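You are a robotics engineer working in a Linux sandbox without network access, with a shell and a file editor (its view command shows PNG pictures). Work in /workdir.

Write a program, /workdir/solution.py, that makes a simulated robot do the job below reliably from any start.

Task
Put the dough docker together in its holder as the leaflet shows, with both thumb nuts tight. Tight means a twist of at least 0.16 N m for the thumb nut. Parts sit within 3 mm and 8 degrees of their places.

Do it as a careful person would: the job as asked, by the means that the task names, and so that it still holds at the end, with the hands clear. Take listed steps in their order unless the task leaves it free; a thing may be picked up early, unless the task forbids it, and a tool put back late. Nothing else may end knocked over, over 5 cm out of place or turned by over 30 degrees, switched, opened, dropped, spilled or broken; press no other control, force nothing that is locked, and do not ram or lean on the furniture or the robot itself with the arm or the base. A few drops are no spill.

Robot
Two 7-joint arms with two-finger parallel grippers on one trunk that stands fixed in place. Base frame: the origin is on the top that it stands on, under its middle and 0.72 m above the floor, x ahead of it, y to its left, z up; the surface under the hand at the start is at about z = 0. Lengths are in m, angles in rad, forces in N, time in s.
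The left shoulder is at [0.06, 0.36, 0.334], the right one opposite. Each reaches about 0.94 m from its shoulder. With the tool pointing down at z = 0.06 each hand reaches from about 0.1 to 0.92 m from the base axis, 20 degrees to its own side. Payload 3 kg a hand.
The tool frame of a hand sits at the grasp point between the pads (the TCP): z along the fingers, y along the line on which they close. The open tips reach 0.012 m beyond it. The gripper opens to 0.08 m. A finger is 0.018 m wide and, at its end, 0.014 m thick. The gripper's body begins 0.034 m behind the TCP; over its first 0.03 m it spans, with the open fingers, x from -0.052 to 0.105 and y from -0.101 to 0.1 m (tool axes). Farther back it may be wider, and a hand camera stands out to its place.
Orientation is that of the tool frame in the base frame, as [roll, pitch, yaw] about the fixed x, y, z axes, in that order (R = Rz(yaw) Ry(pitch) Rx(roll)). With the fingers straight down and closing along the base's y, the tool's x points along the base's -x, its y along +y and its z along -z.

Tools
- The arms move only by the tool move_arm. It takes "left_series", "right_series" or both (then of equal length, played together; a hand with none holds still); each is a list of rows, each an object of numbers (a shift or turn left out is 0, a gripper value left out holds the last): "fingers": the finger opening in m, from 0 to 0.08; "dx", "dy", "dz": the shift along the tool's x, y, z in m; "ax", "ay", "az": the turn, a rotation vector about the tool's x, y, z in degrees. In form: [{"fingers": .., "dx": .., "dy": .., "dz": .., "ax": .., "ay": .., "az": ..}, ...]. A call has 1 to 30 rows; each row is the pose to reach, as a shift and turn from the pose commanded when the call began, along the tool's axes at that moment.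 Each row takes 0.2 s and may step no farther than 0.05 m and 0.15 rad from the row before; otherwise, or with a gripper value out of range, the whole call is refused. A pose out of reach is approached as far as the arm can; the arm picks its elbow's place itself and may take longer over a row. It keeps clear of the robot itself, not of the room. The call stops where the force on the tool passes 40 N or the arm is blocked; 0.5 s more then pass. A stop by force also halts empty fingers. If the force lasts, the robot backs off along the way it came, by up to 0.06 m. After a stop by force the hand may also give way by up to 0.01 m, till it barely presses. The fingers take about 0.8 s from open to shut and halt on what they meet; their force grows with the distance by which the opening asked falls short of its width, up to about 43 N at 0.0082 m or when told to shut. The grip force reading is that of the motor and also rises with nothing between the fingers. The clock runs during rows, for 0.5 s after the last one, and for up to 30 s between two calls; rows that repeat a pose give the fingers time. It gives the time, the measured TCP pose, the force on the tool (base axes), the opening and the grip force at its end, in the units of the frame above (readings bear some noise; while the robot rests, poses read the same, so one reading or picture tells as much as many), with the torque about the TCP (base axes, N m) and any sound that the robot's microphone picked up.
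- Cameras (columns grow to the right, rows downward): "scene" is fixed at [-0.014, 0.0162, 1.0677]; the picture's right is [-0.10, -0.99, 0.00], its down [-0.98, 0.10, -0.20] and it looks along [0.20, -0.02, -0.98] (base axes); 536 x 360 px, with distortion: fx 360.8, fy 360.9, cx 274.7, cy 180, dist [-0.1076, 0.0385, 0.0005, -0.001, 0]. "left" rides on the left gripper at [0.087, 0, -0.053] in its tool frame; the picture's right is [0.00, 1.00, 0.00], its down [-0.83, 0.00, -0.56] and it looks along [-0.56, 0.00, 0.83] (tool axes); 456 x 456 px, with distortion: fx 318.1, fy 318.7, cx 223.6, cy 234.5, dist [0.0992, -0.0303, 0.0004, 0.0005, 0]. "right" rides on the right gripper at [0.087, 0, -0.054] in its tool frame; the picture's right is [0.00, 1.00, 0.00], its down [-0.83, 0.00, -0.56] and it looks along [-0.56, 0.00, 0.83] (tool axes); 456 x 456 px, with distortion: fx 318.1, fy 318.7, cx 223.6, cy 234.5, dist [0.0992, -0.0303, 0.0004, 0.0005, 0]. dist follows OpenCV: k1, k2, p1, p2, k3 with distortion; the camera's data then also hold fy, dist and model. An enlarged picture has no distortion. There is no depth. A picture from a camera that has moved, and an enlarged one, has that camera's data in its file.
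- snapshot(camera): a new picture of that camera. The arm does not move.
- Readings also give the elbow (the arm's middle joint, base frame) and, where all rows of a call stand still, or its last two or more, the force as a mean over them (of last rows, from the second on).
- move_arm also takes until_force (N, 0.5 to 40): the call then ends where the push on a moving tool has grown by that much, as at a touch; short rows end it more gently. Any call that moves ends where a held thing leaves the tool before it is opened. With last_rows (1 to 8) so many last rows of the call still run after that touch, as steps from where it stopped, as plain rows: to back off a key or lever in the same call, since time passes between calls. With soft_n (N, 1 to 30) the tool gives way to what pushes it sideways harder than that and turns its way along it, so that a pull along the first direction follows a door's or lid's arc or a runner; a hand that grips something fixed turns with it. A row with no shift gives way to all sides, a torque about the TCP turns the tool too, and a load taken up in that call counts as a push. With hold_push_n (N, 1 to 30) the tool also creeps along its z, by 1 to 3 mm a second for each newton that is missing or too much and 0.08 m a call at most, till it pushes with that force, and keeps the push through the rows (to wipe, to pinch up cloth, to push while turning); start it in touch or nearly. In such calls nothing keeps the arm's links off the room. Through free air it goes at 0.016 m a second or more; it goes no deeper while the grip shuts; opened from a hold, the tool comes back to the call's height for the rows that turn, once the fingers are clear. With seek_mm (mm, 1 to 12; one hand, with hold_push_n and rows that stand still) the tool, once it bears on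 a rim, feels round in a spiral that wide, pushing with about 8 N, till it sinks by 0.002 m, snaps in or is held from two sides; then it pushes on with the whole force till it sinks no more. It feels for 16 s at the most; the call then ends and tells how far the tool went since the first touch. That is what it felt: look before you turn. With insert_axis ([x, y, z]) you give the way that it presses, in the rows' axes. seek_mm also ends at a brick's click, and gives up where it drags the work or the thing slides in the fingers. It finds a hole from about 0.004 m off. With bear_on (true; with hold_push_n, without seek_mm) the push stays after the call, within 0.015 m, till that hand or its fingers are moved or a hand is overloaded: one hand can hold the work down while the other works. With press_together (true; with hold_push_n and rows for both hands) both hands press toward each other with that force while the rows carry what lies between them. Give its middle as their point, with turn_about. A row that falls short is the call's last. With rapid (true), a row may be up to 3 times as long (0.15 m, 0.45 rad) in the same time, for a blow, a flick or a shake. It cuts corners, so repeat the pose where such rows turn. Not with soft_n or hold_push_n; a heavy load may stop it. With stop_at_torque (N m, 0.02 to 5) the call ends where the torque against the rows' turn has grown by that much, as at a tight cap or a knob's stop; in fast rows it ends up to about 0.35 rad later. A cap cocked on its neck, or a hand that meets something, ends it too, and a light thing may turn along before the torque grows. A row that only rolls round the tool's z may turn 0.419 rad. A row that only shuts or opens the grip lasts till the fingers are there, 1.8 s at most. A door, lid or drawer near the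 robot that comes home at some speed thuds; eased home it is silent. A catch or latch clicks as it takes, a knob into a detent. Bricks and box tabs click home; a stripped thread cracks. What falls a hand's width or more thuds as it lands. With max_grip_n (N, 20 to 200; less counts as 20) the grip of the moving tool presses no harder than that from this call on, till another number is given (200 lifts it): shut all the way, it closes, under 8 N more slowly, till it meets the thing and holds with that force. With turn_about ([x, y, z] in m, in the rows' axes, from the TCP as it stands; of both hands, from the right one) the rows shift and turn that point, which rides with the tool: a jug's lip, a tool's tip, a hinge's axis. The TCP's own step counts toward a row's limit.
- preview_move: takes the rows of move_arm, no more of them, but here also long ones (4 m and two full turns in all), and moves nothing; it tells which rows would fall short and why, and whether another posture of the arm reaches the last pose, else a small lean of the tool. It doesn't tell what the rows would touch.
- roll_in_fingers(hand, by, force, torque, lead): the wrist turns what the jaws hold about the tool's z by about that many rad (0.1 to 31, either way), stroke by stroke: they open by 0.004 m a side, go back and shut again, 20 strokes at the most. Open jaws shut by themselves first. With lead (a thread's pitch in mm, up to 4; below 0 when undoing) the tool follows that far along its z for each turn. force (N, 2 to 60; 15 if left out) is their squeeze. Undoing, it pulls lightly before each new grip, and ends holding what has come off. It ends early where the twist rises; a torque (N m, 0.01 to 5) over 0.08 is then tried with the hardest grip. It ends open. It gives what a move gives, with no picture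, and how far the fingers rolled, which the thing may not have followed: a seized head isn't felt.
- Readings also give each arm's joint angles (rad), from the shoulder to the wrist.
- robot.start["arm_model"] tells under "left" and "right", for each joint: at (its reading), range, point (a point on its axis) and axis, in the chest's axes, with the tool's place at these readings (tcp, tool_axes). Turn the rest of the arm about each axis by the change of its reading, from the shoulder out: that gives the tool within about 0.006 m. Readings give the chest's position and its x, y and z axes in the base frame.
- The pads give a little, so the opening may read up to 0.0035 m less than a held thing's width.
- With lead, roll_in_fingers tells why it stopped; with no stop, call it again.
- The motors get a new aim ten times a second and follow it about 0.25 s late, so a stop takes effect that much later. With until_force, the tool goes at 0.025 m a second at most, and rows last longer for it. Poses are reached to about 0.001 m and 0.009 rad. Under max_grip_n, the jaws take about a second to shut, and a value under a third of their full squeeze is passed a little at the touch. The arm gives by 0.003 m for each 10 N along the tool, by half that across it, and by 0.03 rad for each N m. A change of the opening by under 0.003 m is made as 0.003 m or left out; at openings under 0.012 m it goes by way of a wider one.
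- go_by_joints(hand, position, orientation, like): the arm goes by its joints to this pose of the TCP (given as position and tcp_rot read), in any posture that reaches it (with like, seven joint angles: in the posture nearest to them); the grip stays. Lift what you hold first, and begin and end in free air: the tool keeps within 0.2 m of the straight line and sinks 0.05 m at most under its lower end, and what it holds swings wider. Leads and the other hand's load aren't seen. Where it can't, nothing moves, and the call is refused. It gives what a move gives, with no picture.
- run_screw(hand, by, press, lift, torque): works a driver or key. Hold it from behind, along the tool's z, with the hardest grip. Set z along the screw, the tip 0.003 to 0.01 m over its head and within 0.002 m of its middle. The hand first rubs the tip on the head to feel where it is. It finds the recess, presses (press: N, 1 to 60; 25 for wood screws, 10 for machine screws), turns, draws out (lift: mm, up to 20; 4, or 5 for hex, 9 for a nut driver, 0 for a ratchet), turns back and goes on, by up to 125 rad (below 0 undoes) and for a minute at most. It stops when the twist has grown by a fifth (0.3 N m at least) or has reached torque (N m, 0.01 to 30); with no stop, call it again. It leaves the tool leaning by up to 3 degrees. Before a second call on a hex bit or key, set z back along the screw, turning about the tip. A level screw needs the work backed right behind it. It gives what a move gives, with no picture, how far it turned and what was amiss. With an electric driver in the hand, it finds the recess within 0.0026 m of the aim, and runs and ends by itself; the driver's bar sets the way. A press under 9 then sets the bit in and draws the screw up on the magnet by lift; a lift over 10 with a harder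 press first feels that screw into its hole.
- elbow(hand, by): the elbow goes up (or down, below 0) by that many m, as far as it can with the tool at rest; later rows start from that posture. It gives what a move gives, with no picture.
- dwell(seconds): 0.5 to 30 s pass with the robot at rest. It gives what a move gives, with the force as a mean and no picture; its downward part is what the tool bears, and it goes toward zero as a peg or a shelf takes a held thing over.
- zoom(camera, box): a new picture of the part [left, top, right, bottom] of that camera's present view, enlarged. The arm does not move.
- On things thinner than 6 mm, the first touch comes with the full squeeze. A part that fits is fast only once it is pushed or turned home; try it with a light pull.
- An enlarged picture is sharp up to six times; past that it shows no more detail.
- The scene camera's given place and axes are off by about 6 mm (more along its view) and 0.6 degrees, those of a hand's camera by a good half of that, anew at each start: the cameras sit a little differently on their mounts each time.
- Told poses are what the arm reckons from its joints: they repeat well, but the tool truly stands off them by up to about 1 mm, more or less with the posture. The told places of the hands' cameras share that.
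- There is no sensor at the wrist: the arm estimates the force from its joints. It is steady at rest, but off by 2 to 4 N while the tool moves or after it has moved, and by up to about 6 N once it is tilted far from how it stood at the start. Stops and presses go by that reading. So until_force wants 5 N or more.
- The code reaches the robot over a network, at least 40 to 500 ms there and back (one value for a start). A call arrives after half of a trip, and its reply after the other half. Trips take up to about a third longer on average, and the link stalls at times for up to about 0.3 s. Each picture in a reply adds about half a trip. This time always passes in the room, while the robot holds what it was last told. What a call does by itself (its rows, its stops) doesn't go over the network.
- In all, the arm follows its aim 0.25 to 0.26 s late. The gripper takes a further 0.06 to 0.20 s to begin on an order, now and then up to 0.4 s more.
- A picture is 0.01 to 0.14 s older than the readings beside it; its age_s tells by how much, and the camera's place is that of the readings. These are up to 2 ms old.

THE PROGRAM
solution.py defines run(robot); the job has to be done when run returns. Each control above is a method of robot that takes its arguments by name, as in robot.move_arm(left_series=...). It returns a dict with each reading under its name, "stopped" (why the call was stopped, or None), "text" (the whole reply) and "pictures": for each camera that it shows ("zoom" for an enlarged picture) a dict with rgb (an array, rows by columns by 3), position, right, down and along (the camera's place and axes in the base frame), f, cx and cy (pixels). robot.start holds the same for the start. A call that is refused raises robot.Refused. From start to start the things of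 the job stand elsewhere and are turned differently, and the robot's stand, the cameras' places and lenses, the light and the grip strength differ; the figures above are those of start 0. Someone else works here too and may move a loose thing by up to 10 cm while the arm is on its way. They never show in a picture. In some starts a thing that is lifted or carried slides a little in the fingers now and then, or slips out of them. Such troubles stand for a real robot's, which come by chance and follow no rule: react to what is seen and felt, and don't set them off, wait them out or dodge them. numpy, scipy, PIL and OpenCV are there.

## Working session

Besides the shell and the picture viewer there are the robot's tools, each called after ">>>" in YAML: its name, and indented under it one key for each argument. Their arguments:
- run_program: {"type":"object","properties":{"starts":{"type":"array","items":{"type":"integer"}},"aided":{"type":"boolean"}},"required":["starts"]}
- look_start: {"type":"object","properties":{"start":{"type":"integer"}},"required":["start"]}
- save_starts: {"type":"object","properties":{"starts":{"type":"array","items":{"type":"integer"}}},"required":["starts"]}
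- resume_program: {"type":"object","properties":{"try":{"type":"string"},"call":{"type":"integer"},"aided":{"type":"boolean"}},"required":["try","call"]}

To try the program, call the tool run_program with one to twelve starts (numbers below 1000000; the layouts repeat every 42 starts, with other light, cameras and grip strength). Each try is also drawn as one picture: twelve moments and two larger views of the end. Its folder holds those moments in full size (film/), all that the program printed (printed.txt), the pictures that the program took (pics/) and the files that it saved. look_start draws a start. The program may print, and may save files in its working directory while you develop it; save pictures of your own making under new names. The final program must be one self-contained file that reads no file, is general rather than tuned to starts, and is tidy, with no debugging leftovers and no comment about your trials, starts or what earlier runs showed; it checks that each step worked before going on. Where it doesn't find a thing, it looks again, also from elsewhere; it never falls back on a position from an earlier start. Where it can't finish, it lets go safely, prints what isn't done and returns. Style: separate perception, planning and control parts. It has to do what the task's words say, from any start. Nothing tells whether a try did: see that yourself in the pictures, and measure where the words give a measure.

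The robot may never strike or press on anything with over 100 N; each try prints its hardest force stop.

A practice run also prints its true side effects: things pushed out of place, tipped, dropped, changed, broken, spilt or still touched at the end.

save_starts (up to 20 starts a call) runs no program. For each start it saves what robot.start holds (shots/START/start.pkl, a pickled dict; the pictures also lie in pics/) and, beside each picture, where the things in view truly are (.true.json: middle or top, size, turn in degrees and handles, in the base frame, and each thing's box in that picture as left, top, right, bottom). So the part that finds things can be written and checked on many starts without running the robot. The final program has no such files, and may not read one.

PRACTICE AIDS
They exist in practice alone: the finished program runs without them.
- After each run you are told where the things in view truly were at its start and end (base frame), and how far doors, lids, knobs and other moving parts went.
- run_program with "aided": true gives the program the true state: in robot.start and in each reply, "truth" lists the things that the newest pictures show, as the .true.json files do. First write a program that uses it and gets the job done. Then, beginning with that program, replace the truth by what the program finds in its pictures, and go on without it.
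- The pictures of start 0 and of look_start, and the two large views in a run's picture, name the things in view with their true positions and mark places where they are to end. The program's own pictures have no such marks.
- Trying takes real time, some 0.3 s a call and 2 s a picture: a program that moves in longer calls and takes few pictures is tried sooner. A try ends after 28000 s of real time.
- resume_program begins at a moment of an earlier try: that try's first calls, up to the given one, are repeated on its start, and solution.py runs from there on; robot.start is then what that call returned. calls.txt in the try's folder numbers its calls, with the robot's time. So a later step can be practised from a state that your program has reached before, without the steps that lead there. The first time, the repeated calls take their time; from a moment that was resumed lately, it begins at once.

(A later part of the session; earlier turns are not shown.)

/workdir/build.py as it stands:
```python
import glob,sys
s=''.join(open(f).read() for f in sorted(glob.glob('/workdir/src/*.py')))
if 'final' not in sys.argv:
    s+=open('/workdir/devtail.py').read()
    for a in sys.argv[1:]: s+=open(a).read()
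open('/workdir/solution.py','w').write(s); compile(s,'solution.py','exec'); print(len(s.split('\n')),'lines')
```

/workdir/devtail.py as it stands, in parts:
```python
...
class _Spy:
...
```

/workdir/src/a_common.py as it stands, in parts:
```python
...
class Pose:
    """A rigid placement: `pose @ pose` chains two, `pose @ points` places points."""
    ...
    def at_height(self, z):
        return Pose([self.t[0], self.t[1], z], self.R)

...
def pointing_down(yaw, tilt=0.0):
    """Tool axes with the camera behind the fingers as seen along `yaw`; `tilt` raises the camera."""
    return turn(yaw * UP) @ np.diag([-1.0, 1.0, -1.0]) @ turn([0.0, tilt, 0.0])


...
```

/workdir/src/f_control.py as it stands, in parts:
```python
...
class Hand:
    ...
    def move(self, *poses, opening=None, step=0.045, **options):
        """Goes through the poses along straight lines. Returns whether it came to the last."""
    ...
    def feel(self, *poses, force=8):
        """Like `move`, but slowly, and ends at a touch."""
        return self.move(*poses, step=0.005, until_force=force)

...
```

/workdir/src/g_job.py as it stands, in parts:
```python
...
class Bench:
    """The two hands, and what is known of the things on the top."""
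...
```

```bash
cd /workdir; grep -n "<< best_way\|>> put_on\|>> put_down\|>> slide\|>> search\|REFUSED\|news\|STRAY" runs/034_start8/dev.log | head -16 | cut -c1-200; n=$(grep -n ">> tighten" runs/034_start8/dev.log | head -1 | cut -d: -f1); sed -n "$((n-6)),\$p" runs/034_start8/dev.log | grep -v " fit " | head -70 | cut -c1-170
```

```text
1:   0.0 >> put_on ['wheel', 0, 0.2617993877991494]
2:   0.0 >> search ['wheel']
9: 631.5 << best_way wheel [442.4, -97.7, 9.0] y21.7 l0.0 -> right [399.2, -117.0, 19.7] h120.0 t-18.0 o80 w80 cost 0.72 [-0.07430804 -0.02963639 -0.003     ]
15: 654.1 >> slide []
24: 668.8 << best_way wheel [363.5, -128.7, 9.0] y21.7 l0.0 -> right [363.5, -128.7, 13.5] h96.7 t0.0 o69 w57 cost 0.45 None
26: 672.0 news [('nut', 0.99, '[272.6, -214.5, 16.0] y0.7 l0.0'), ('wheel', 0.88, '[412.3, -109.1, 9.0] y19.4 l0.0'), ('collar', 0.8, '[431.2, -142.1, 9.0] y-0.2 l0.0')] gone []
28: 672.0 << best_way wheel [363.5, -128.7, 9.0] y21.7 l0.0 -> left [365.2, -134.2, 15.3] h-143.3 t14.0 o80 w57 cost 2.42 None
40: 703.3 << best_way wheel [412.9, -107.5, 9.0] y19.3 l0.0 -> right [407.3, -109.5, 14.0] h109.3 t0.0 o80 w80 cost 1.11 [-0.07550475 -0.02643922  0.        ]
47: 729.3 >> slide []
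57: 745.3 << best_way wheel [334.1, -133.8, 9.0] y17.9 l0.0 -> right [334.1, -133.8, 13.5] h92.9 t0.0 o69 w57 cost 0.87 None
89: 774.0 >> put_on ['collar', 0, 0.0]
91: 774.0 << best_way collar [431.2, -142.6, 9.0] y-0.0 l0.0 -> right [422.1, -162.1, 15.3] h-30.0 t14.0 o80 w25 cost 1.09 None
124: 805.3 >> put_on ['plate', 0, 0.0]
126: 805.3 << best_way plate [408.8, -260.8, 9.0] y48.2 l0.0 -> right [395.2, -246.0, 15.3] h48.2 t14.0 o80 w28 cost 0.89 None
154: 833.9 >> put_on ['nut', 1]
156: 833.9 << best_way nut [352.1, -179.3, 16.0] y-0.4 l0.0 -> left [352.1, -179.3, 17.0] h-0.0 t0.0 o38 w26 cost 0.13 None
 873.5 #129 move l [331.2, -29.2, 175.9] h-1.3 t-0.1 w37.8 F [-0.1, -0.2, -0.5] Mz 0.04 q [0.94, 0.04, 0.02, 2.48, 0.0, 0.61, 0.94]   
 875.1 #130 move l [331.1, -28.6, 212.8] h-1.3 t-0.1 w80.1 F [0.7, -0.5, -1.2] Mz -0.09 q [0.93, -0.04, 0.03, 2.46, 0.01, 0.71, 0.93]   
 875.1 << put_on 
 875.1 >> tighten []
 877.6 #132 move l [331.1, -29.0, 177.2] h-1.3 t0.2 w36.4 F [-0.8, -0.4, -0.8] Mz -0.01 q [0.93, 0.04, 0.04, 2.48, 0.0, 0.63, 0.94]   
 878.7 #134 move l [331.2, -29.1, 175.9] h-1.3 t0.2 w36.4 F [-0.9, 0.2, -0.9] Mz -0.02 q [0.93, 0.04, 0.04, 2.48, 0.0, 0.63, 0.94]   
 879.8 #135 move l [331.2, -29.2, 175.9] h-1.3 t0.2 w24.9 F [-1.1, 0.0, -0.6] Mz -0.02 q [0.93, 0.04, 0.04, 2.48, 0.0, 0.63, 0.94]   
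 882.6 #136 move l [331.6, -30.1, 174.9] h115.8 t-0.1 w24.9 F [0.6, 0.4, 0.9] Mz 0.06 q [0.74, 0.04, 0.23, 2.47, -0.02, 0.62, -3.29]   
 883.6 #137 move l [330.8, -29.3, 174.2] h116.3 t-0.1 w35.8 F [0.7, 0.4, -1.5] Mz 0.01 q [0.74, 0.04, 0.22, 2.48, -0.02, 0.62, -3.28]   
 886.8 #138 move l [331.7, -29.0, 174.8] h43.6 t-0.0 w35.8 F [1.0, -0.3, -1.7] Mz 0.01 q [0.8, 0.04, 0.16, 2.48, -0.01, 0.62, 1.73]   
 888.0 #140 move l [330.7, -29.7, 174.9] h43.0 t-0.0 w35.8 F [1.0, 0.1, -1.3] Mz 0.05 q [0.8, 0.04, 0.16, 2.48, -0.01, 0.62, 1.72]   
 889.0 #141 move l [330.9, -29.7, 174.9] h43.0 t-0.0 w25.5 F [1.3, 0.0, -1.2] Mz 0.07 q [0.8, 0.04, 0.16, 2.48, -0.01, 0.62, 1.72]   
 892.2 #142 move l [331.2, -30.1, 174.3] h115.2 t-0.0 w25.5 F [1.2, 0.0, -1.0] Mz -0.08 q [0.6, 0.05, 0.36, 2.48, -0.03, 0.62, -3.29]   
 893.2 #143 move l [331.1, -30.2, 174.3] h115.2 t-0.0 w36.4 F [0.1, -0.2, -1.0] Mz -0.06 q [0.6, 0.05, 0.36, 2.48, -0.03, 0.62, -3.29]   
 896.5 #144 move l [330.9, -29.7, 174.3] h43.0 t0.0 w36.4 F [0.0, 0.0, -1.2] Mz -0.12 q [0.71, 0.05, 0.25, 2.48, -0.02, 0.62, 1.73]   
 897.6 #146 move l [330.9, -29.8, 174.3] h42.5 t0.0 w36.4 F [0.1, 0.1, -1.3] Mz -0.11 q [0.71, 0.05, 0.25, 2.48, -0.02, 0.62, 1.72]   
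 898.6 #147 move l [330.9, -29.8, 174.3] h42.5 t0.0 w24.9 F [0.3, 0.2, -1.4] Mz -0.11 q [0.71, 0.05, 0.25, 2.48, -0.02, 0.62, 1.72]   
 901.8 #148 move l [331.3, -29.8, 173.1] h115.0 t0.0 w24.9 F [1.8, 0.0, -1.8] Mz -0.06 q [0.51, 0.05, 0.45, 2.48, -0.04, 0.62, -3.29]   
 902.9 #149 move l [331.2, -29.8, 173.0] h115.0 t0.0 w35.8 F [0.7, 0.1, -1.8] Mz -0.04 q [0.51, 0.05, 0.45, 2.48, -0.04, 0.62, -3.28]   
 906.1 #150 move l [330.9, -29.7, 173.2] h42.6 t0.0 w35.8 F [0.4, -1.0, -1.2] Mz -0.01 q [0.65, 0.05, 0.31, 2.48, -0.02, 0.62, 1.72]   
 907.2 #152 move l [331.3, -29.9, 173.1] h42.2 t0.2 w35.8 F [0.7, -0.5, -1.4] Mz -0.04 q [0.65, 0.05, 0.31, 2.48, -0.02, 0.61, 1.71]   
 908.4 #153 move l [331.2, -29.8, 173.1] h42.2 t0.2 w25.2 F [0.4, -0.5, -1.3] Mz -0.04 q [0.65, 0.05, 0.31, 2.48, -0.02, 0.61, 1.71]   
 911.6 #154 move l [331.0, -29.8, 172.4] h114.9 t0.0 w25.2 F [0.7, -1.0, -1.7] Mz -0.08 q [0.45, 0.06, 0.51, 2.48, -0.05, 0.61, -3.28]   
 912.7 #155 move l [330.9, -29.8, 172.3] h115.0 t0.0 w36.4 F [0.3, -1.1, -1.8] Mz -0.06 q [0.45, 0.06, 0.51, 2.48, -0.05, 0.61, -3.28]   
 915.9 #156 move l [330.9, -30.2, 172.3] h42.4 t0.0 w36.4 F [-0.3, -0.2, -0.7] Mz -0.05 q [0.61, 0.05, 0.35, 2.48, -0.03, 0.61, 1.73]   
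 917.0 #158 move l [330.8, -28.9, 173.2] h41.9 t0.0 w36.4 F [0.1, -0.3, -0.5] Mz -0.05 q [0.61, 0.05, 0.35, 2.48, -0.03, 0.61, 1.72]   
 918.2 #159 move l [331.0, -29.0, 173.2] h41.9 t0.0 w25.2 F [1.5, -0.5, -0.7] Mz -0.07 q [0.61, 0.05, 0.35, 2.48, -0.03, 0.61, 1.72]   
 921.4 #160 move l [331.2, -29.5, 172.4] h114.5 t-0.0 w24.9 F [1.3, 0.3, -0.7] Mz -0.05 q [0.41, 0.06, 0.55, 2.48, -0.05, 0.62, -3.29]   
 922.5 #161 move l [331.2, -29.5, 172.3] h114.6 t0.0 w36.1 F [1.4, 0.5, -0.8] Mz -0.04 q [0.41, 0.06, 0.55, 2.48, -0.05, 0.62, -3.28]   
 925.7 #162 move l [330.9, -29.6, 171.4] h42.2 t-0.1 w36.1 F [0.1, -0.6, -0.9] Mz 0.02 q [0.59, 0.05, 0.37, 2.48, -0.04, 0.61, 1.73]   
 926.8 #164 move l [331.4, -29.3, 172.6] h41.6 t-0.1 w36.1 F [0.3, -0.2, -1.0] Mz 0.05 q [0.59, 0.05, 0.37, 2.48, -0.04, 0.62, 1.71]   
 928.0 #165 move l [331.4, -29.3, 172.5] h41.6 t-0.1 w25.2 F [0.2, -0.1, -1.0] Mz 0.05 q [0.59, 0.05, 0.37, 2.48, -0.04, 0.62, 1.71]   
 929.1 #166 move l [331.4, -29.3, 172.4] h22.9 t0.0 w25.2 F [0.7, 0.2, -1.4] Mz -0.01 q [0.57, 0.05, 0.39, 2.48, -0.04, 0.61, 1.39]   
 930.1 #167 move l [331.4, -29.2, 172.4] h3.8 t0.0 w25.2 F [1.0, -0.1, -1.2] Mz -0.06 q [0.56, 0.05, 0.4, 2.48, -0.04, 0.61, 1.05]   
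 931.1 #168 move l [331.4, -29.3, 172.3] h-15.1 t0.0 w25.2 F [1.3, 0.0, -1.2] Mz -0.06 q [0.55, 0.05, 0.41, 2.48, -0.04, 0.61, 0.73]   
 932.1 #169 move l [331.4, -29.2, 172.2] h-33.9 t0.0 w25.2 F [-0.6, -0.2, -1.2] Mz 0.05 q [0.54, 0.05, 0.42, 2.48, -0.04, 0.61, 0.4]   
 933.2 #170 move l [331.4, -29.3, 172.2] h-52.6 t0.0 w25.2 F [0.9, -0.1, -1.0] Mz 0.02 q [0.52, 0.05, 0.44, 2.48, -0.04, 0.61, 0.07]   
 934.3 #171 move l [331.4, -29.3, 172.1] h-71.7 t-0.0 w25.2 F [0.8, 0.8, -1.5] Mz 0.0 q [0.51, 0.05, 0.45, 2.48, -0.04, 0.62, -0.26]   
 935.3 #172 move l [331.4, -29.2, 172.1] h-90.9 t0.0 w25.2 F [0.0, -0.6, -0.5] Mz -0.03 q [0.5, 0.06, 0.46, 2.48, -0.04, 0.62, -0.6]   
 936.3 #173 move l [331.1, -29.4, 172.3] h-109.8 t0.0 w25.2 F [0.2, -1.1, -0.5] Mz -0.06 q [0.48, 0.06, 0.48, 2.48, -0.04, 0.62, -0.92]   
 937.4 #174 move l [331.1, -29.4, 172.3] h-128.4 t0.0 w25.2 F [1.6, -1.1, -0.8] Mz 0.05 q [0.47, 0.06, 0.49, 2.48, -0.04, 0.62, -1.25]   
 938.4 #175 move l [331.1, -29.4, 172.2] h-147.5 t0.0 w25.2 F [0.8, 0.7, -1.0] Mz 0.03 q [0.46, 0.06, 0.5, 2.48, -0.05, 0.62, -1.58]   
 939.4 #176 move l [331.1, -29.4, 172.2] h-166.1 t-0.1 w25.2 F [-0.2, -0.1, -0.9] Mz -0.02 q [0.44, 0.06, 0.52, 2.48, -0.05, 0.62, -1.9]   
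 940.4 #177 move l [331.0, -29.3, 172.1] h174.7 t-0.1 w25.2 F [1.6, -0.6, -1.7] Mz -0.08 q [0.43, 0.06, 0.53, 2.48, -0.05, 0.62, -2.24]   
 941.5 #178 move l [331.0, -29.4, 172.1] h156.0 t-0.1 w25.2 F [0.5, 1.0, -0.4] Mz 0.0 q [0.41, 0.06, 0.55, 2.48, -0.05, 0.62, -2.56]   
 942.5 #179 move l [331.1, -29.3, 172.0] h137.2 t-0.1 w25.2 F [0.9, -0.3, -0.6] Mz 0.01 q [0.4, 0.06, 0.56, 2.48, -0.06, 0.62, -2.88]   
 943.5 #180 move l [331.0, -29.3, 172.0] h118.2 t-0.1 w25.2 F [1.6, -0.1, -1.7] Mz 0.0 q [0.38, 0.06, 0.57, 2.48, -0.06, 0.62, -3.22]   
 944.5 #181 move l [331.0, -29.3, 171.9] h118.2 t-0.1 w36.1 F [1.5, -0.2, -2.1] Mz 0.02 q [0.38, 0.06, 0.57, 2.48, -0.06, 0.62, -3.22]   
 944.5 twist -0.02
 947.8 #182 move l [330.5, -29.0, 171.8] h41.5 t0.0 w36.1 F [0.2, -0.3, -1.3] Mz -0.03 q [0.57, 0.05, 0.39, 2.48, -0.03, 0.61, 1.71]   
 948.9 #184 move l [330.8, -30.1, 171.6] h41.4 t0.0 w36.1 F [-0.5, -0.6, -1.5] Mz -0.01 q [0.57, 0.06, 0.39, 2.48, -0.04, 0.61, 1.71]   
 949.9 #185 move l [330.8, -30.1, 171.7] h41.4 t0.0 w25.2 F [-0.7, -0.5, -1.3] Mz 0.0 q [0.57, 0.05, 0.39, 2.48, -0.04, 0.61, 1.71]   
 950.9 #186 move l [330.8, -29.9, 171.6] h22.3 t0.1 w25.2 F [-0.3, 0.1, -1.0] Mz -0.06 q [0.56, 0.05, 0.4, 2.48, -0.04, 0.61, 1.38]   
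 951.9 #187 move l [330.7, -29.8, 171.5] h3.4 t0.1 w25.2 F [-0.3, -0.4, -1.6] Mz -0.07 q [0.55, 0.05, 0.41, 2.48, -0.04, 0.61, 1.05]   
 953.0 #188 move l [330.9, -29.2, 171.6] h-15.6 t0.1 w25.2 F [0.2, -0.3, -1.5] Mz 0.03 q [0.53, 0.06, 0.43, 2.48, -0.03, 0.61, 0.71]   
 954.0 #189 move l [330.6, -29.5, 171.7] h-34.4 t0.1 w24.9 F [2.8, 0.5, -0.2] Mz 0.0 q [0.52, 0.06, 0.44, 2.48, -0.04, 0.61, 0.39]   
 955.0 #190 move l [330.9, -29.4, 171.5] h-53.6 t0.2 w24.9 F [0.2, -0.5, -0.6] Mz 0.02 q [0.51, 0.06, 0.45, 2.48, -0.04, 0.62, 0.06]   
 956.0 #191 move l [331.1, -29.6, 171.5] h-72.4 t0.2 w24.9 F [1.1, 0.1, 1.6] Mz -0.13 q [0.49, 0.06, 0.47, 2.48, -0.04, 0.62, -0.27]   
 957.0 #192 move l [331.1, -30.0, 171.4] h-91.4 t0.2 w24.9 F [1.3, 0.1, 1.4] Mz -0.03 q [0.48, 0.06, 0.48, 2.48, -0.05, 0.62, -0.6]   
 958.1 #193 move l [331.0, -29.7, 171.4] h-110.2 t0.1 w24.9 F [3.0, 1.6, 1.7] Mz 0.01 q [0.46, 0.06, 0.5, 2.48, -0.05, 0.62, -0.92]   
 959.1 #194 move l [330.9, -30.2, 171.3] h-128.9 t0.0 w24.9 F [1.9, 1.2, 1.7] Mz 0.0 q [0.45, 0.06, 0.51, 2.48, -0.05, 0.62, -1.25]   
 960.1 #195 move l [331.1, -30.0, 171.1] h-147.9 t-0.2 w24.9 F [-0.2, -0.2, 2.1] Mz 0.02 q [0.43, 0.06, 0.53, 2.48, -0.05, 0.62, -1.58]   
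 961.1 #196 move l [331.0, -30.1, 171.1] h-166.9 t-0.3 w24.9 F [1.1, -0.4, 2.1] Mz -0.03 q [0.42, 0.06, 0.54, 2.47, -0.05, 0.62, -1.91]   
 962.2 #197 move l [330.9, -29.9, 171.0] h174.1 t-0.3 w24.9 F [2.6, 0.3, 3.8] Mz -0.04 q [0.4, 0.06, 0.56, 2.48, -0.05, 0.62, -2.24]   
 963.2 #198 move l [331.0, -29.8, 170.9] h155.4 t-0.1 w24.9 F [2.0, 0.7, 3.0] Mz -0.07 q [0.38, 0.06, 0.57, 2.48, -0.06, 0.61, -2.57]   
 964.2 #199 move l [330.9, -29.9, 171.0] h136.5 t-0.2 w24.9 F [2.2, 0.8, 0.9] Mz 0.0 q [0.37, 0.06, 0.59, 2.48, -0.06, 0.62, -2.89]   
 965.2 #200 move l [331.1, -30.0, 170.9] h117.5 t-0.3 w24.9 F [0.6, -0.1, 1.6] Mz -0.03 q [0.35, 0.07, 0.61, 2.48, -0.07, 0.62, -3.22]   
 966.2 #201 move l [330.9, -30.1, 169.5] h117.5 t-0.3 w35.8 F [0.3, -0.9, -1.3] Mz -0.08 q [0.35, 0.07, 0.61, 2.48, -0.07, 0.62, -3.22]   
 966.2 twist 0.05
 969.5 #202 move l [330.4, -29.4, 169.9] h41.8 t0.0 w35.8 F [1.5, 0.6, -1.3] Mz -0.09 q [0.57, 0.06, 0.39, 2.48, -0.04, 0.61, 1.72]   
```

```bash
cd /workdir; n=$(grep -n ">> tighten" runs/034_start8/dev.log | head -1 | cut -d: -f1); sed -n "$n,\$p" runs/034_start8/dev.log | grep "twist\| fit " | awk '/twist/{printf "%s tw %s | ", $1, $3; next} {k=$2; if(k!=last){printf "\n%s fit %s z%s ", $2,$5,$8; last=k}}' | cut -c1-100; echo; sed -n "$n,\$p" runs/034_start8/dev.log | grep -v " fit " | sed -n 66,135p | awk '{print $1,$2,$7,$8,$10,$12,$13,$14,$16}'
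```

```text
#133 fit 0.86 z175.2] 
#139 fit 0.82 z174.4] 
#145 fit 0.80 z174.0] 
#151 fit 0.80 z172.8] 
#157 fit 0.79 z172.2] 
#163 fit 0.80 z171.5] 944.5 tw -0.02 | 
#183 fit 0.80 z170.9] 966.2 tw 0.05 | 
#203 fit 0.80 z169.7] 987.1 tw 0.19 | 
#221 fit 0.80 z169.4] 1003.6 tw 0.26 | 
#235 fit 0.89 z169.0] 1009.8 tw 0.14 | 
#242 fit 0.79 z169.3] 1026.2 tw 0.28 | 
#256 fit 0.87 z168.9] 1034.7 tw 0.14 | 
#266 fit 0.80 z169.5] 1043.1 tw 0.15 | 
#272 fit 0.86 z169.5] 1059.6 tw 0.13 | 
#290 fit 0.82 z169.4] 1067.2 tw 0.13 | 
#295 fit 0.83 z169.4] 1076.7 tw 0.19 | 
#305 fit 0.83 z169.3] 1083.5 tw 0.17 | 
#312 fit 0.90 z169.2] 1091.7 tw 0.20 | 
#322 fit 0.82 z169.5] 1100.5 tw 0.21 | 
#328 fit 0.86 z169.4] 1108.8 tw 0.20 | 
#337 fit 0.83 z169.1] 1119.3 tw 0.14 | 
#349 fit 0.82 z169.2] 1132.8 tw 0.23 | 
#360 fit 0.85 z169.2] 1144.3 tw 0.19 | 
#373 fit 0.83 z169.2] 1151.8 tw 0.16 | 
#378 fit 0.84 z169.1] 1158.1 tw 0.16 | 
#385 fit 0.86 z169.2] 1169.6 tw 0.12 | 
#398 fit 0.82 z169.3] 1181.7 tw 0.09 | 
#408 fit 0.84 z169.2] 1186.1 tw 0.23 | 
#413 fit 0.83 z169.2] 1191.5 tw 0.17 | 
#419 fit 0.89 z169.1] 1200.0 tw 0.08 | 

966.2 twist       
969.5 #202 169.9] h41.8 w35.8 [1.5, 0.6, -1.3] -0.09
970.6 #204 170.9] h41.2 w35.8 [1.3, 0.7, -1.3] -0.03
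971.6 #205 170.8] h41.2 w25.5 [1.6, 0.8, -1.4] -0.03
972.7 #206 170.8] h22.1 w25.5 [1.0, 0.0, -0.8] -0.01
973.7 #207 170.7] h3.4 w25.5 [-0.1, 0.5, -1.7] -0.13
974.7 #208 170.5] h-15.8 w25.5 [1.0, -0.4, -0.6] -0.15
975.7 #209 170.5] h-34.4 w25.5 [1.0, 0.1, 0.1] -0.14
976.8 #210 170.5] h-53.6 w25.5 [-0.3, -0.2, -0.8] -0.13
977.8 #211 170.4] h-72.4 w25.5 [1.0, 0.3, -0.7] 0.0
978.8 #212 170.5] h-91.1 w25.5 [1.3, 0.3, -0.8] -0.2
979.8 #213 170.3] h-110.4 w25.5 [1.0, 0.0, -1.4] -0.07
980.9 #214 170.3] h-129.2 w25.5 [0.1, 0.3, 1.7] -0.04
981.9 #215 170.2] h-148.2 w25.5 [2.8, -0.1, 1.0] -0.12
982.9 #216 170.2] h-166.9 w25.5 [3.4, 1.1, -0.9] 0.04
984.7 #217 170.1] h174.2 w24.9 [-0.8, 0.8, -1.0] -0.09
985.7 #218 170.0] h155.7 w24.9 [2.4, 0.6, -1.3] 0.19
987.1 #219 169.6] h155.2 w36.1 [0.6, -0.5, -1.5] 0.0
987.1 twist       
990.0 #220 169.6] h41.3 w36.1 [1.3, 0.8, -1.5] -0.01
991.1 #222 169.7] h40.8 w36.1 [1.1, 0.7, -1.5] 0.02
992.3 #223 170.8] h40.7 w24.9 [1.5, 1.1, 0.6] 0.01
993.4 #224 170.6] h22.1 w25.5 [0.2, 1.1, 0.0] 0.14
994.4 #225 170.6] h3.3 w25.2 [0.8, 0.0, -1.5] 0.08
995.4 #226 170.3] h-15.8 w24.9 [-1.0, 1.8, 1.0] -0.12
996.4 #227 170.1] h-34.8 w25.5 [0.4, -0.2, -0.7] -0.02
997.5 #228 170.2] h-53.4 w24.9 [-1.0, 1.4, -0.6] 0.03
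998.5 #229 170.3] h-72.7 w25.2 [0.5, 0.8, 0.9] -0.08
999.5 #230 169.8] h-91.1 w25.5 [2.4, -0.6, -0.8] 0.01
1000.5 #231 169.7] h-110.4 w24.9 [0.9, -0.3, -0.9] 0.11
1001.5 #232 169.9] h-129.1 w25.5 [-0.8, -0.3, -1.4] -0.02
1002.6 #233 169.8] h-147.8 w25.2 [-2.1, -0.3, 0.3] 0.22
1003.6 #234 169.6] h-148.4 w36.1 [0.3, 0.7, -0.8] -0.04
1003.6 twist       
1004.7 #236 169.5] h-148.4 w36.1 [0.3, 0.2, -0.8] -0.1
1006.0 #237 169.5] h-148.4 w25.2 [0.5, -0.2, -0.7] -0.11
1007.7 #238 169.5] h-167.0 w24.9 [1.7, -1.1, -0.3] 0.1
1008.8 #239 169.5] h174.2 w25.5 [-0.1, -1.0, -0.5] 0.14
1009.8 #240 169.5] h174.2 w36.4 [-0.1, -1.1, -0.6] 0.0
1009.8 twist       
1012.4 #241 169.7] h41.6 w36.4 [0.1, 0.6, -1.5] -0.05
1013.5 #243 169.2] h41.1 w36.4 [0.2, 0.7, -1.0] 0.01
1014.7 #244 170.4] h41.1 w24.9 [-0.3, 0.8, -1.0] -0.01
1015.8 #245 170.4] h22.2 w25.5 [0.4, 0.0, -0.3] 0.04
1016.8 #246 170.4] h3.7 w25.2 [-0.6, 1.7, -1.1] 0.1
1017.8 #247 170.4] h-15.6 w25.2 [0.4, -0.1, -1.0] -0.02
1018.8 #248 170.2] h-34.4 w25.5 [2.2, -0.5, -1.3] 0.03
1019.8 #249 170.2] h-53.3 w24.9 [0.9, 1.4, 1.2] 0.05
1020.9 #250 170.0] h-72.6 w25.2 [2.3, 0.4, -0.7] -0.07
1021.9 #251 169.8] h-90.9 w25.2 [2.7, -0.3, -0.7] 0.14
1022.9 #252 169.7] h-110.1 w24.9 [0.3, 0.6, -1.1] -0.06
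1024.0 #253 169.7] h-128.8 w25.5 [-0.2, -0.2, -1.0] 0.01
1025.2 #254 169.5] h-147.5 w24.9 [0.2, 0.4, -0.5] 0.17
1026.2 #255 169.5] h-148.1 w36.1 [0.7, -0.1, -1.0] -0.11
1026.2 twist       
1027.3 #257 169.3] h-148.1 w36.1 [0.3, -0.2, -0.9] -0.08
1028.5 #258 169.3] h-148.1 w24.9 [0.7, -0.4, -0.9] -0.06
1029.5 #259 169.3] h-166.7 w25.2 [0.2, -1.9, -0.2] -0.06
1030.6 #260 169.3] h174.5 w25.5 [1.0, -1.3, -0.4] 0.11
1031.6 #261 169.3] h155.6 w24.9 [-0.2, 1.0, -0.5] 0.08
1032.6 #262 169.2] h136.5 w25.2 [-0.6, -1.5, -1.7] 0.0
1033.6 #263 169.2] h117.5 w25.5 [0.7, -0.6, -1.2] 0.07
1034.7 #264 169.2] h117.5 w36.4 [0.4, -0.6, -1.2] -0.07
1034.7 twist       
1037.9 #265 169.5] h41.4 w36.4 [0.0, -1.4, 0.3] -0.08
1039.0 #267 170.4] h40.9 w36.4 [0.1, -1.6, -0.4] -0.08
1040.1 #268 170.4] h40.9 w24.9 [-0.1, -1.5, -0.4] -0.09
1041.1 #269 170.5] h22.1 w25.5 [-0.6, 0.3, 0.5] 0.1
1042.1 #270 170.5] h3.5 w24.9 [0.0, 0.5, -0.2] 0.14
1043.1 #271 170.4] h3.4 w35.8 [-0.2, -0.4, -0.2] -0.01
```

```bash
cd /workdir; for r in runs/03[0-3]_start* runs/02[5-9]_start*; do t=$(awk '/>> tighten/{printf " |"} / twist /{printf " %s",$3}' $r/dev.log 2>/dev/null); [ -n "$t" ] && echo "${r#runs/} $t"; done | cut -c1-170; grep -n "grip_force" -r hook_*.py explib.py | head
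```

```text
030_start1  | 0.02 -0.01 -0.03 0.00 0.00 -0.04 -0.01 0.04 0.23 0.08 0.13 0.33 | -0.02 -0.16 0.33 0.06 0.21 0.34
030_start17  | 0.07 -0.01 -0.02 0.26 0.11 0.26 | 0.02 0.10 0.05 -0.08 -0.02 0.11 0.14 0.27 0.18 0.27
030_start20  | 0.03 0.00 0.40 0.28 | 0.01 0.02 0.01 0.09 0.16 0.39 0.28
030_start21  | 0.06 -0.05 0.04 0.21 0.29 0.26 | 0.01 -0.01 0.04 0.29 0.27
030_start25  | -0.03 0.02 0.00 0.42 0.35 | 0.01 0.02 -0.02 -0.06 0.17 0.35 0.40
030_start35  | -0.04 -0.01 0.23 0.29 | 0.05 0.00 -0.01 0.35 0.31
030_start41  | -0.01 0.01 -0.06 -0.03 0.00 -0.02 0.00 -0.01 0.24 0.24 | 0.01 -0.01 -0.02 -0.01 0.01 -0.03 0.06 0.05 0.17 0.05 0.10 0.24 0.08 0.31
030_start6  | 0.00 -0.04 -0.04 0.36 0.34 | -0.04 0.12 0.37 0.25
031_start16  | -0.04 0.00 -0.11 0.33 0.24 | -0.02 0.07 -0.01 -0.02 -0.04 0.17 0.29 0.18 0.16 0.28
031_start28  | 0.00 0.02 -0.08 0.04 0.29 0.22 0.19 0.34 | -0.10 -0.08 0.24 0.14 0.32
031_start30  | -0.09 -0.01 0.28 0.28 | 0.02 0.00 -0.01 0.03 0.07 0.00 0.25 0.20 0.22 0.33
031_start31  | 0.02 0.01 0.00 0.32 0.20 0.26 0.15 0.29 0.34 | -0.02 -0.11 0.07 0.28 0.26
031_start32  | 0.03 0.01 0.29 0.30 | -0.03 -0.03 0.03 0.41 0.25
031_start33  | 0.00 -0.02 0.17 0.29 0.16 0.11 0.26 | 0.02 -0.07 -0.01 0.06 -0.01 0.35 0.19 0.32
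031_start36  | 0.00 -0.02 0.07 0.14 0.32 0.22 0.25 0.25 | 0.09 0.03 -0.04 -0.02 0.43 0.33
032_start2  | 0.15 -0.04 0.07 -0.04 0.00 -0.02 -0.04 0.29 0.34 | -0.11 0.04 0.07 0.05 0.20 0.12 0.23 0.23
032_start20  | 0.15 0.04 -0.02 0.04 0.30 0.23 | 0.01 -0.09 0.04 0.20 0.27 0.35
032_start38  | -0.01 -0.01 0.29 0.28 | -0.01 0.04 0.36 0.25
032_start39  | 0.05 0.03 0.34 0.20 0.27 | 0.00 -0.02 -0.07 0.10 0.23 0.10 0.38
032_start40  | 0.12 0.11 0.05 -0.04 0.00 0.24 0.32 | 0.12 -0.01 -0.04 -0.02 -0.03 -0.14 -0.14 0.11 0.04 0.20 0.64 0.24
032_start5  | -0.08 -0.03 -0.09 0.03 -0.01 0.26 0.16 0.33 | 0.06 0.01 -0.02 0.04 -0.02 0.21 0.20 0.16 0.22 0.23 0.05 0.20 0.06 0.27
032_start9  | -0.02 0.01 0.02 0.28 0.11 0.11 0.22 0.20 0.31 | -0.03 -0.10 0.00 0.10 0.32 0.31 0.21 0.06 0.04 0.16 0.15 0.20 0.28
033_start4  | 0.00 -0.03 0.03 -0.03 -0.02 0.23 0.24 | -0.01 -0.04 -0.03 0.23 0.17 0.25
025_start10  | 0.01 -0.02 -0.05 0.02 0.38 0.32 | -0.01 0.01 -0.07 0.00 -0.02 0.30 0.30
025_start12  | 0.07 -0.02 0.01 0.01 -0.10 0.25 0.18 0.36 | 0.00 -0.03 0.37 0.26
025_start15  | 0.00 -0.03 0.04 0.35 0.23 | -0.03 0.02 0.17 0.26 0.36
025_start18  | -0.04 0.00 0.02 0.21 0.31 0.26 | 0.04 -0.03 0.29 0.16 0.38
025_start22  | 0.04 -0.03 0.02 -0.05 0.17 0.20 0.10 0.26 0.16 0.18 0.04 0.14 0.21 0.18 0.23 | -0.01 0.00 0.25 0.17 0.21 0.14 0.24 0.15 0.10 0.26 0.21 0.24 0.27
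025_start34  | 0.04 0.03 -0.02 -0.01 0.01 0.12 0.25 0.24 | -0.01 0.01 -0.04 -0.01 -0.03 0.02 -0.03 -0.03 0.09 0.22 0.17 0.28 0.32
025_start7  | 0.00 0.04 0.06 -0.02 0.16 0.25 0.26 | 0.00 -0.04 -0.03 0.02 -0.01 0.03 0.01 0.00 0.24 0.11 0.30
explib.py:113:    print('grip',w,x.r[h+'_grip_width'],x.r[h+'_grip_force'],x.r['time_s'],[l for l in x.r['text'].split('\n') if not l.startswith(('left','chest','right','time'))])
```

```bash
cd /workdir; ls runs | tr '\n' ' '; echo; grep -il "crack\|strip" runs/*/dev.log runs/*/printed.txt 2>/dev/null | head; uptime; free -m; ps aux --sort=-%cpu | head -5 | cut -c1-150
```

```text
002_start1 005_start0 006_start0 007_start0 008_start0 009_start0 010_start0 011_start0 012_start0 012_start15 012_start18 012_start27 013_start0 014_start0 015_start0 015_start17 016_start0 016_start17 017_start0 018_start0 018_start1 018_start2 018_start3 019_start1 019_start16 019_start20 019_start21 019_start34 019_start4 019_start5 019_start6 019_start7 019_start8 020_start16 020_start6 021_start1 021_start11 021_start16 021_start21 021_start3 021_start34 021_start4 021_start5 021_start6 022_start34 023_start34 024_start34 025_start10 025_start12 025_start15 025_start16 025_start18 025_start21 025_start22 025_start34 025_start7 026_start21 027_start18 027_start22 027_start7 028_start13 028_start14 028_start19 028_start9 029_start23 029_start24 029_start26 029_start29 030_start1 030_start16 030_start17 030_start20 030_start21 030_start25 030_start35 030_start41 030_start6 031_start16 031_start20 031_start28 031_start30 031_start31 031_start32 031_start33 031_start36 031_start37 032_start2 032_start20 032_start38 032_start39 032_start4 032_start40 032_start5 032_start8 032_start9 033_start4 034_start8 
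 08:33:59 up 16:39,  0 users,  load average: 0.00, 0.00, 0.00
               total        used        free      shared  buff/cache   available
Mem:            3984         337        3683          13         175        3647
Swap:              0           0           0
USER       PID %CPU %MEM    VSZ   RSS TTY      STAT START   TIME COMMAND
root      2587  0.4  0.0      0     0 ?        I    Dec26   4:10 [kdamond.0]
root         1  0.4  0.3  67224 14396 ?        S<Ll Dec26   4:22 /process_api --firecracker-init --addr 0.0.0.0:2024 --max-ws-buffer-size 32768 --bloc
root     18213  0.0  0.0      0     0 ?        I    05:17   0:02 [kworker/1:0-events]
```

```bash
cd /workdir; grep -l "roll_in_fingers" runs/*/calls.txt; for r in $(grep -l "roll_in_fingers" runs/*/calls.txt); do d=$(dirname $r); echo == $d; grep -v "^$" $d/printed.txt | cut -c1-330 | tail -22; done | head -90; for r in 034_start8 025_start22 030_start25 031_start32 032_start5; do echo $r $(awk '/>> tighten/{f=1} f&&/move/{w=substr($10,2)+0; if(w<28){s+=w;n++}} END{print s/n}' runs/$r/dev.log) $(awk '/move/{w=substr($10,2)+0; if(w>19&&w<23){s+=w;n++}} END{if(n)print s/n}' runs/$r/dev.log); done; grep -n "class Nut" -A22 src/b_models.py
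```

```text
runs/009_start0/calls.txt
== runs/009_start0
zoom n0 [120, 240, 330, 450] {'position': array([ 0.2544, -0.062 ,  0.2283]), 'right': array([-0.9618, -0.2739,  0.0018]), 'down': array([-0.2258,  0.7964,  0.561 ]), 'along': array([-0.1551,  0.5392, -0.8278]), 'f': 697.9, 'cx': 225.0, 'cy': -5.4, 'age_s': 0.096, 'rgb': (456, 456, 3)} real 1.0
1 real 94.85026574134827 time_s: 183.0 | right_position: [0.2304, 0.0205, 0.1698] | right_tcp_rot: [-3.131, 0.005, 2.534] | right_wrist_force: [0.8, -1.0, 0.3] | right_mean force: [0.8, -1.02, 0.3] | right_moment: [0.04, -0.04, 0.23] | right_grip_width: 0.0389 | right_grip_force: 0.1 | right_joint angles: [0.576, -0.106, 0.588, 
['stopped', 'text', 'time_s', 'fingers rolled', 'strokes', 'truth', 'pictures']
truth [{'name': 'thumb nut', 'centre': [0.23, 0.02, 0.163], 'size': [0.026, 0.026, 0.016], 'yaw': -80.0, 'tilt': 0, 'foot_top_z': [0.155, 0.171]}]
zoom n1 [120, 240, 330, 450] {'position': array([0.1595, 0.071 , 0.2237]), 'right': array([ 0.5708,  0.821 , -0.0129]), 'down': array([ 0.6804, -0.4641,  0.5673]), 'along': array([ 0.4597, -0.3326, -0.8234]), 'f': 697.9, 'cx': 225.0, 'cy': -5.4, 'age_s': 0.066, 'rgb': (456, 456, 3)} real 1.1
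2 real 100.91554403305054 time_s: 253.9 | right_position: [0.2312, 0.02, 0.1662] | right_tcp_rot: [-3.141, -0.009, -3.103] | right_wrist_force: [-0.4, -0.3, 1.0] | right_mean force: [-0.47, -0.31, 0.98] | right_moment: [0.07, -0.07, 0.19] | right_grip_width: 0.0389 | right_grip_force: 0.0 | right_joint angles: [0.562, -0.098, 0.
['stopped', 'text', 'time_s', 'fingers rolled', 'strokes', 'truth', 'pictures']
truth [{'name': 'thumb nut', 'centre': [0.231, 0.02, 0.161], 'size': [0.026, 0.026, 0.016], 'yaw': -160.0, 'tilt': 0, 'foot_top_z': [0.153, 0.169]}]
zoom n2 [120, 240, 330, 450] {'position': array([0.1452, 0.0171, 0.2214]), 'right': array([-0.0392,  0.9992, -0.002 ]), 'down': array([0.832 , 0.0338, 0.5538]), 'along': array([ 0.5534,  0.0201, -0.8327]), 'f': 697.9, 'cx': 225.0, 'cy': -5.4, 'age_s': 0.085, 'rgb': (456, 456, 3)} real 1.0
3 real 102.72706437110901 time_s: 327.8 | right_position: [0.2307, 0.0219, 0.1661] | right_tcp_rot: [-3.138, -0.007, 2.493] | right_wrist_force: [0.1, 0.9, -0.5] | right_mean force: [0.1, 0.81, -0.63] | right_moment: [-0.32, 0.05, 0.01] | right_grip_width: 0.0392 | right_grip_force: 0.0 | right_joint angles: [0.489, -0.099, 0.67
['stopped', 'text', 'time_s', 'fingers rolled', 'strokes', 'truth', 'pictures']
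truth [{'name': 'thumb nut', 'centre': [0.23, 0.02, 0.161], 'size': [0.026, 0.026, 0.016], 'yaw': -166.0, 'tilt': 0, 'foot_top_z': [0.153, 0.169]}]
zoom n3 [120, 240, 330, 450] {'position': array([0.1623, 0.0747, 0.2211]), 'right': array([ 0.6047,  0.7965, -0.0056]), 'down': array([ 0.6635, -0.4998,  0.5567]), 'along': array([ 0.4405, -0.3403, -0.8308]), 'f': 697.9, 'cx': 225.0, 'cy': -5.4, 'age_s': 0.094, 'rgb': (456, 456, 3)} real 1.1
4 real 55.91243767738342 time_s: 359.8 | right_position: [0.2138, 0.0085, 0.162] | right_tcp_rot: [3.141, -0.035, -2.433] | right_wrist_force: [-0.6, -1.9, 1.1] | right_mean force: [-8.48, -4.54, 2.99] | right_moment: [-0.11, -0.1, 0.11] | right_grip_width: 0.0 | right_grip_force: 28.6 | right_joint angles: [0.607, -0.129, 0.586
['stopped', 'text', 'time_s', 'fingers rolled', 'strokes', 'truth', 'pictures']
truth [{'name': 'thumb nut', 'centre': [0.233, 0.028, 0.163], 'size': [0.026, 0.026, 0.016], 'yaw': -170.0, 'tilt': 3, 'foot_top_z': [0.154, 0.172]}]
zoom n4 [120, 240, 330, 450] {'position': array([ 0.1496, -0.0461,  0.2194]), 'right': array([-0.6511,  0.7589, -0.0016]), 'down': array([0.6419, 0.5518, 0.5324]), 'along': array([ 0.405 ,  0.3456, -0.8465]), 'f': 697.9, 'cx': 225.0, 'cy': -5.4, 'age_s': 0.072, 'rgb': (456, 456, 3)} real 1.8
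5 real 4.567885637283325 time_s: 362.6 | right_position: [0.2136, 0.0084, 0.1619] | right_tcp_rot: [-3.142, -0.033, -2.433] | right_wrist_force: [0.0, -1.2, 0.6] | right_mean force: [-0.13, -1.38, 0.64] | right_moment: [-0.11, -0.09, 0.12] | right_grip_width: 0.0 | right_grip_force: 28.5 | right_joint angles: [0.607, -0.129, 0.5
['stopped', 'text', 'time_s', 'fingers rolled', 'strokes', 'truth', 'pictures']
truth [{'name': 'thumb nut', 'centre': [0.233, 0.027, 0.163], 'size': [0.026, 0.026, 0.016], 'yaw': -170.0, 'tilt': 3, 'foot_top_z': [0.154, 0.172]}]
zoom n5 [120, 240, 330, 450] {'position': array([ 0.1494, -0.0463,  0.2193]), 'right': array([-0.6512,  0.7589, -0.0015]), 'down': array([0.6418, 0.5518, 0.5326]), 'along': array([ 0.405 ,  0.3458, -0.8464]), 'f': 697.9, 'cx': 225.0, 'cy': -5.4, 'age_s': 0.084, 'rgb': (456, 456, 3)} real 1.4
go right [0.2136 0.0084 0.2219] err [ 0.1 -0.4  0.3] [ 0.04 -0.04  0.  ] stop None t 364.2 F [-0.7, -0.5, 0.3] w 0.0 q [0.644, -0.304, 0.545, 2.662, 0.243, 0.784, 0.283] real 1.8 []
034_start8 25.1811 22.7
025_start22 25.1022 20.8842
030_start25 24.8876 21.1804
031_start32 24.8885 20.5051
032_start5 24.8855 21.048
115:class Nut(Shape):
116-    """A knurled head on a short neck."""
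117-    radius, height, bore, face, head, neck = 12.9, 16.0, 3.3, 12.0, 11.7, 7.8
118-
119-    def curves(self, eye):
120-        found = [circle(self.bore, 0), circle(self.bore, 0), circle(self.face, 0), circle(self.face, -self.head),
121-                 *flanks((0, 0, -1), (0, 0, 1 - self.head), (self.radius, self.radius), eye)]
122-        if eye[2] < 0.4 * np.linalg.norm(eye):
123-            found += [segment((x, y, -1), (x, y, 1 - self.head), 1.2) for x, y, _ in circle(self.radius, 0)[0][::5]]
124-            found += [circle(self.bore, -self.height), circle(self.neck, -self.height), circle(self.neck, -self.head - 0.3),
125-                      *flanks((0, 0, -self.head), (0, 0, -self.height), (self.neck, self.neck), eye, 0.4)]
126-        return found
127-
128-    def contains(self, points):
129-        return in_tube(points, self.bore, np.where(points[..., 2] > -self.head, self.face, self.neck), -self.height, 0)
130-
131-
132-STUD_SPAN = 52.0
133-THREAD_LEAD = 1 * MM
134-
135-
136-class Plate(Shape):
137-    """The side plate, its two holes along x."""
```

```bash
cd /workdir; cat > hook_g.py <<'E'

def run(robot):
    spy = _Spy(robot); b = Bench(spy); st = robot.start
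    things = [t for t in st["truth"] if "centre" in t and ("nut" in t["name"] or "collar" in t["name"] or "spacer" in t["name"])]
    frame = [t for t in st["truth"] if "frame" in t["name"]]; fy = frame[0]["centre"][1] if frame else -0.03
    ok = [t for t in things if 0.22 < t["centre"][0] < 0.46 and abs(t["centre"][1] - fy) > 0.14 and abs(t["centre"][1] - fy) < 0.32 and t["centre"][1] < fy + 0.2]
    ok.sort(key=lambda t: "nut" not in t["name"])
    if not ok: print("none"); return
    t = ok[0]; side = "left" if t["centre"][1] > 0 else "right"; h = b.hands[side]
    pose = Pose([*t["centre"][:2], 0.017 if "nut" in t["name"] else 0.014], pointing_down(0))
    h.move(h.pose.at_height(0.3), pose.at_height(0.3), opening=0.045); h.move(pose.at_height(0.04)); h.feel(pose)
    out = []
    for force in (20, 34, 40, 200):
        r = spy.move_arm(**{side + "_series": [{"fingers": 0.0}]}, max_grip_n=force); out.append((force, r[side + "_grip_width"], r[side + "_grip_force"]))
        spy.move_arm(**{side + "_series": [{"fingers": 0.04}]})
    print(t["name"], side, out)
E
python3 build.py hook_g.py
```

```text
2323 lines
```

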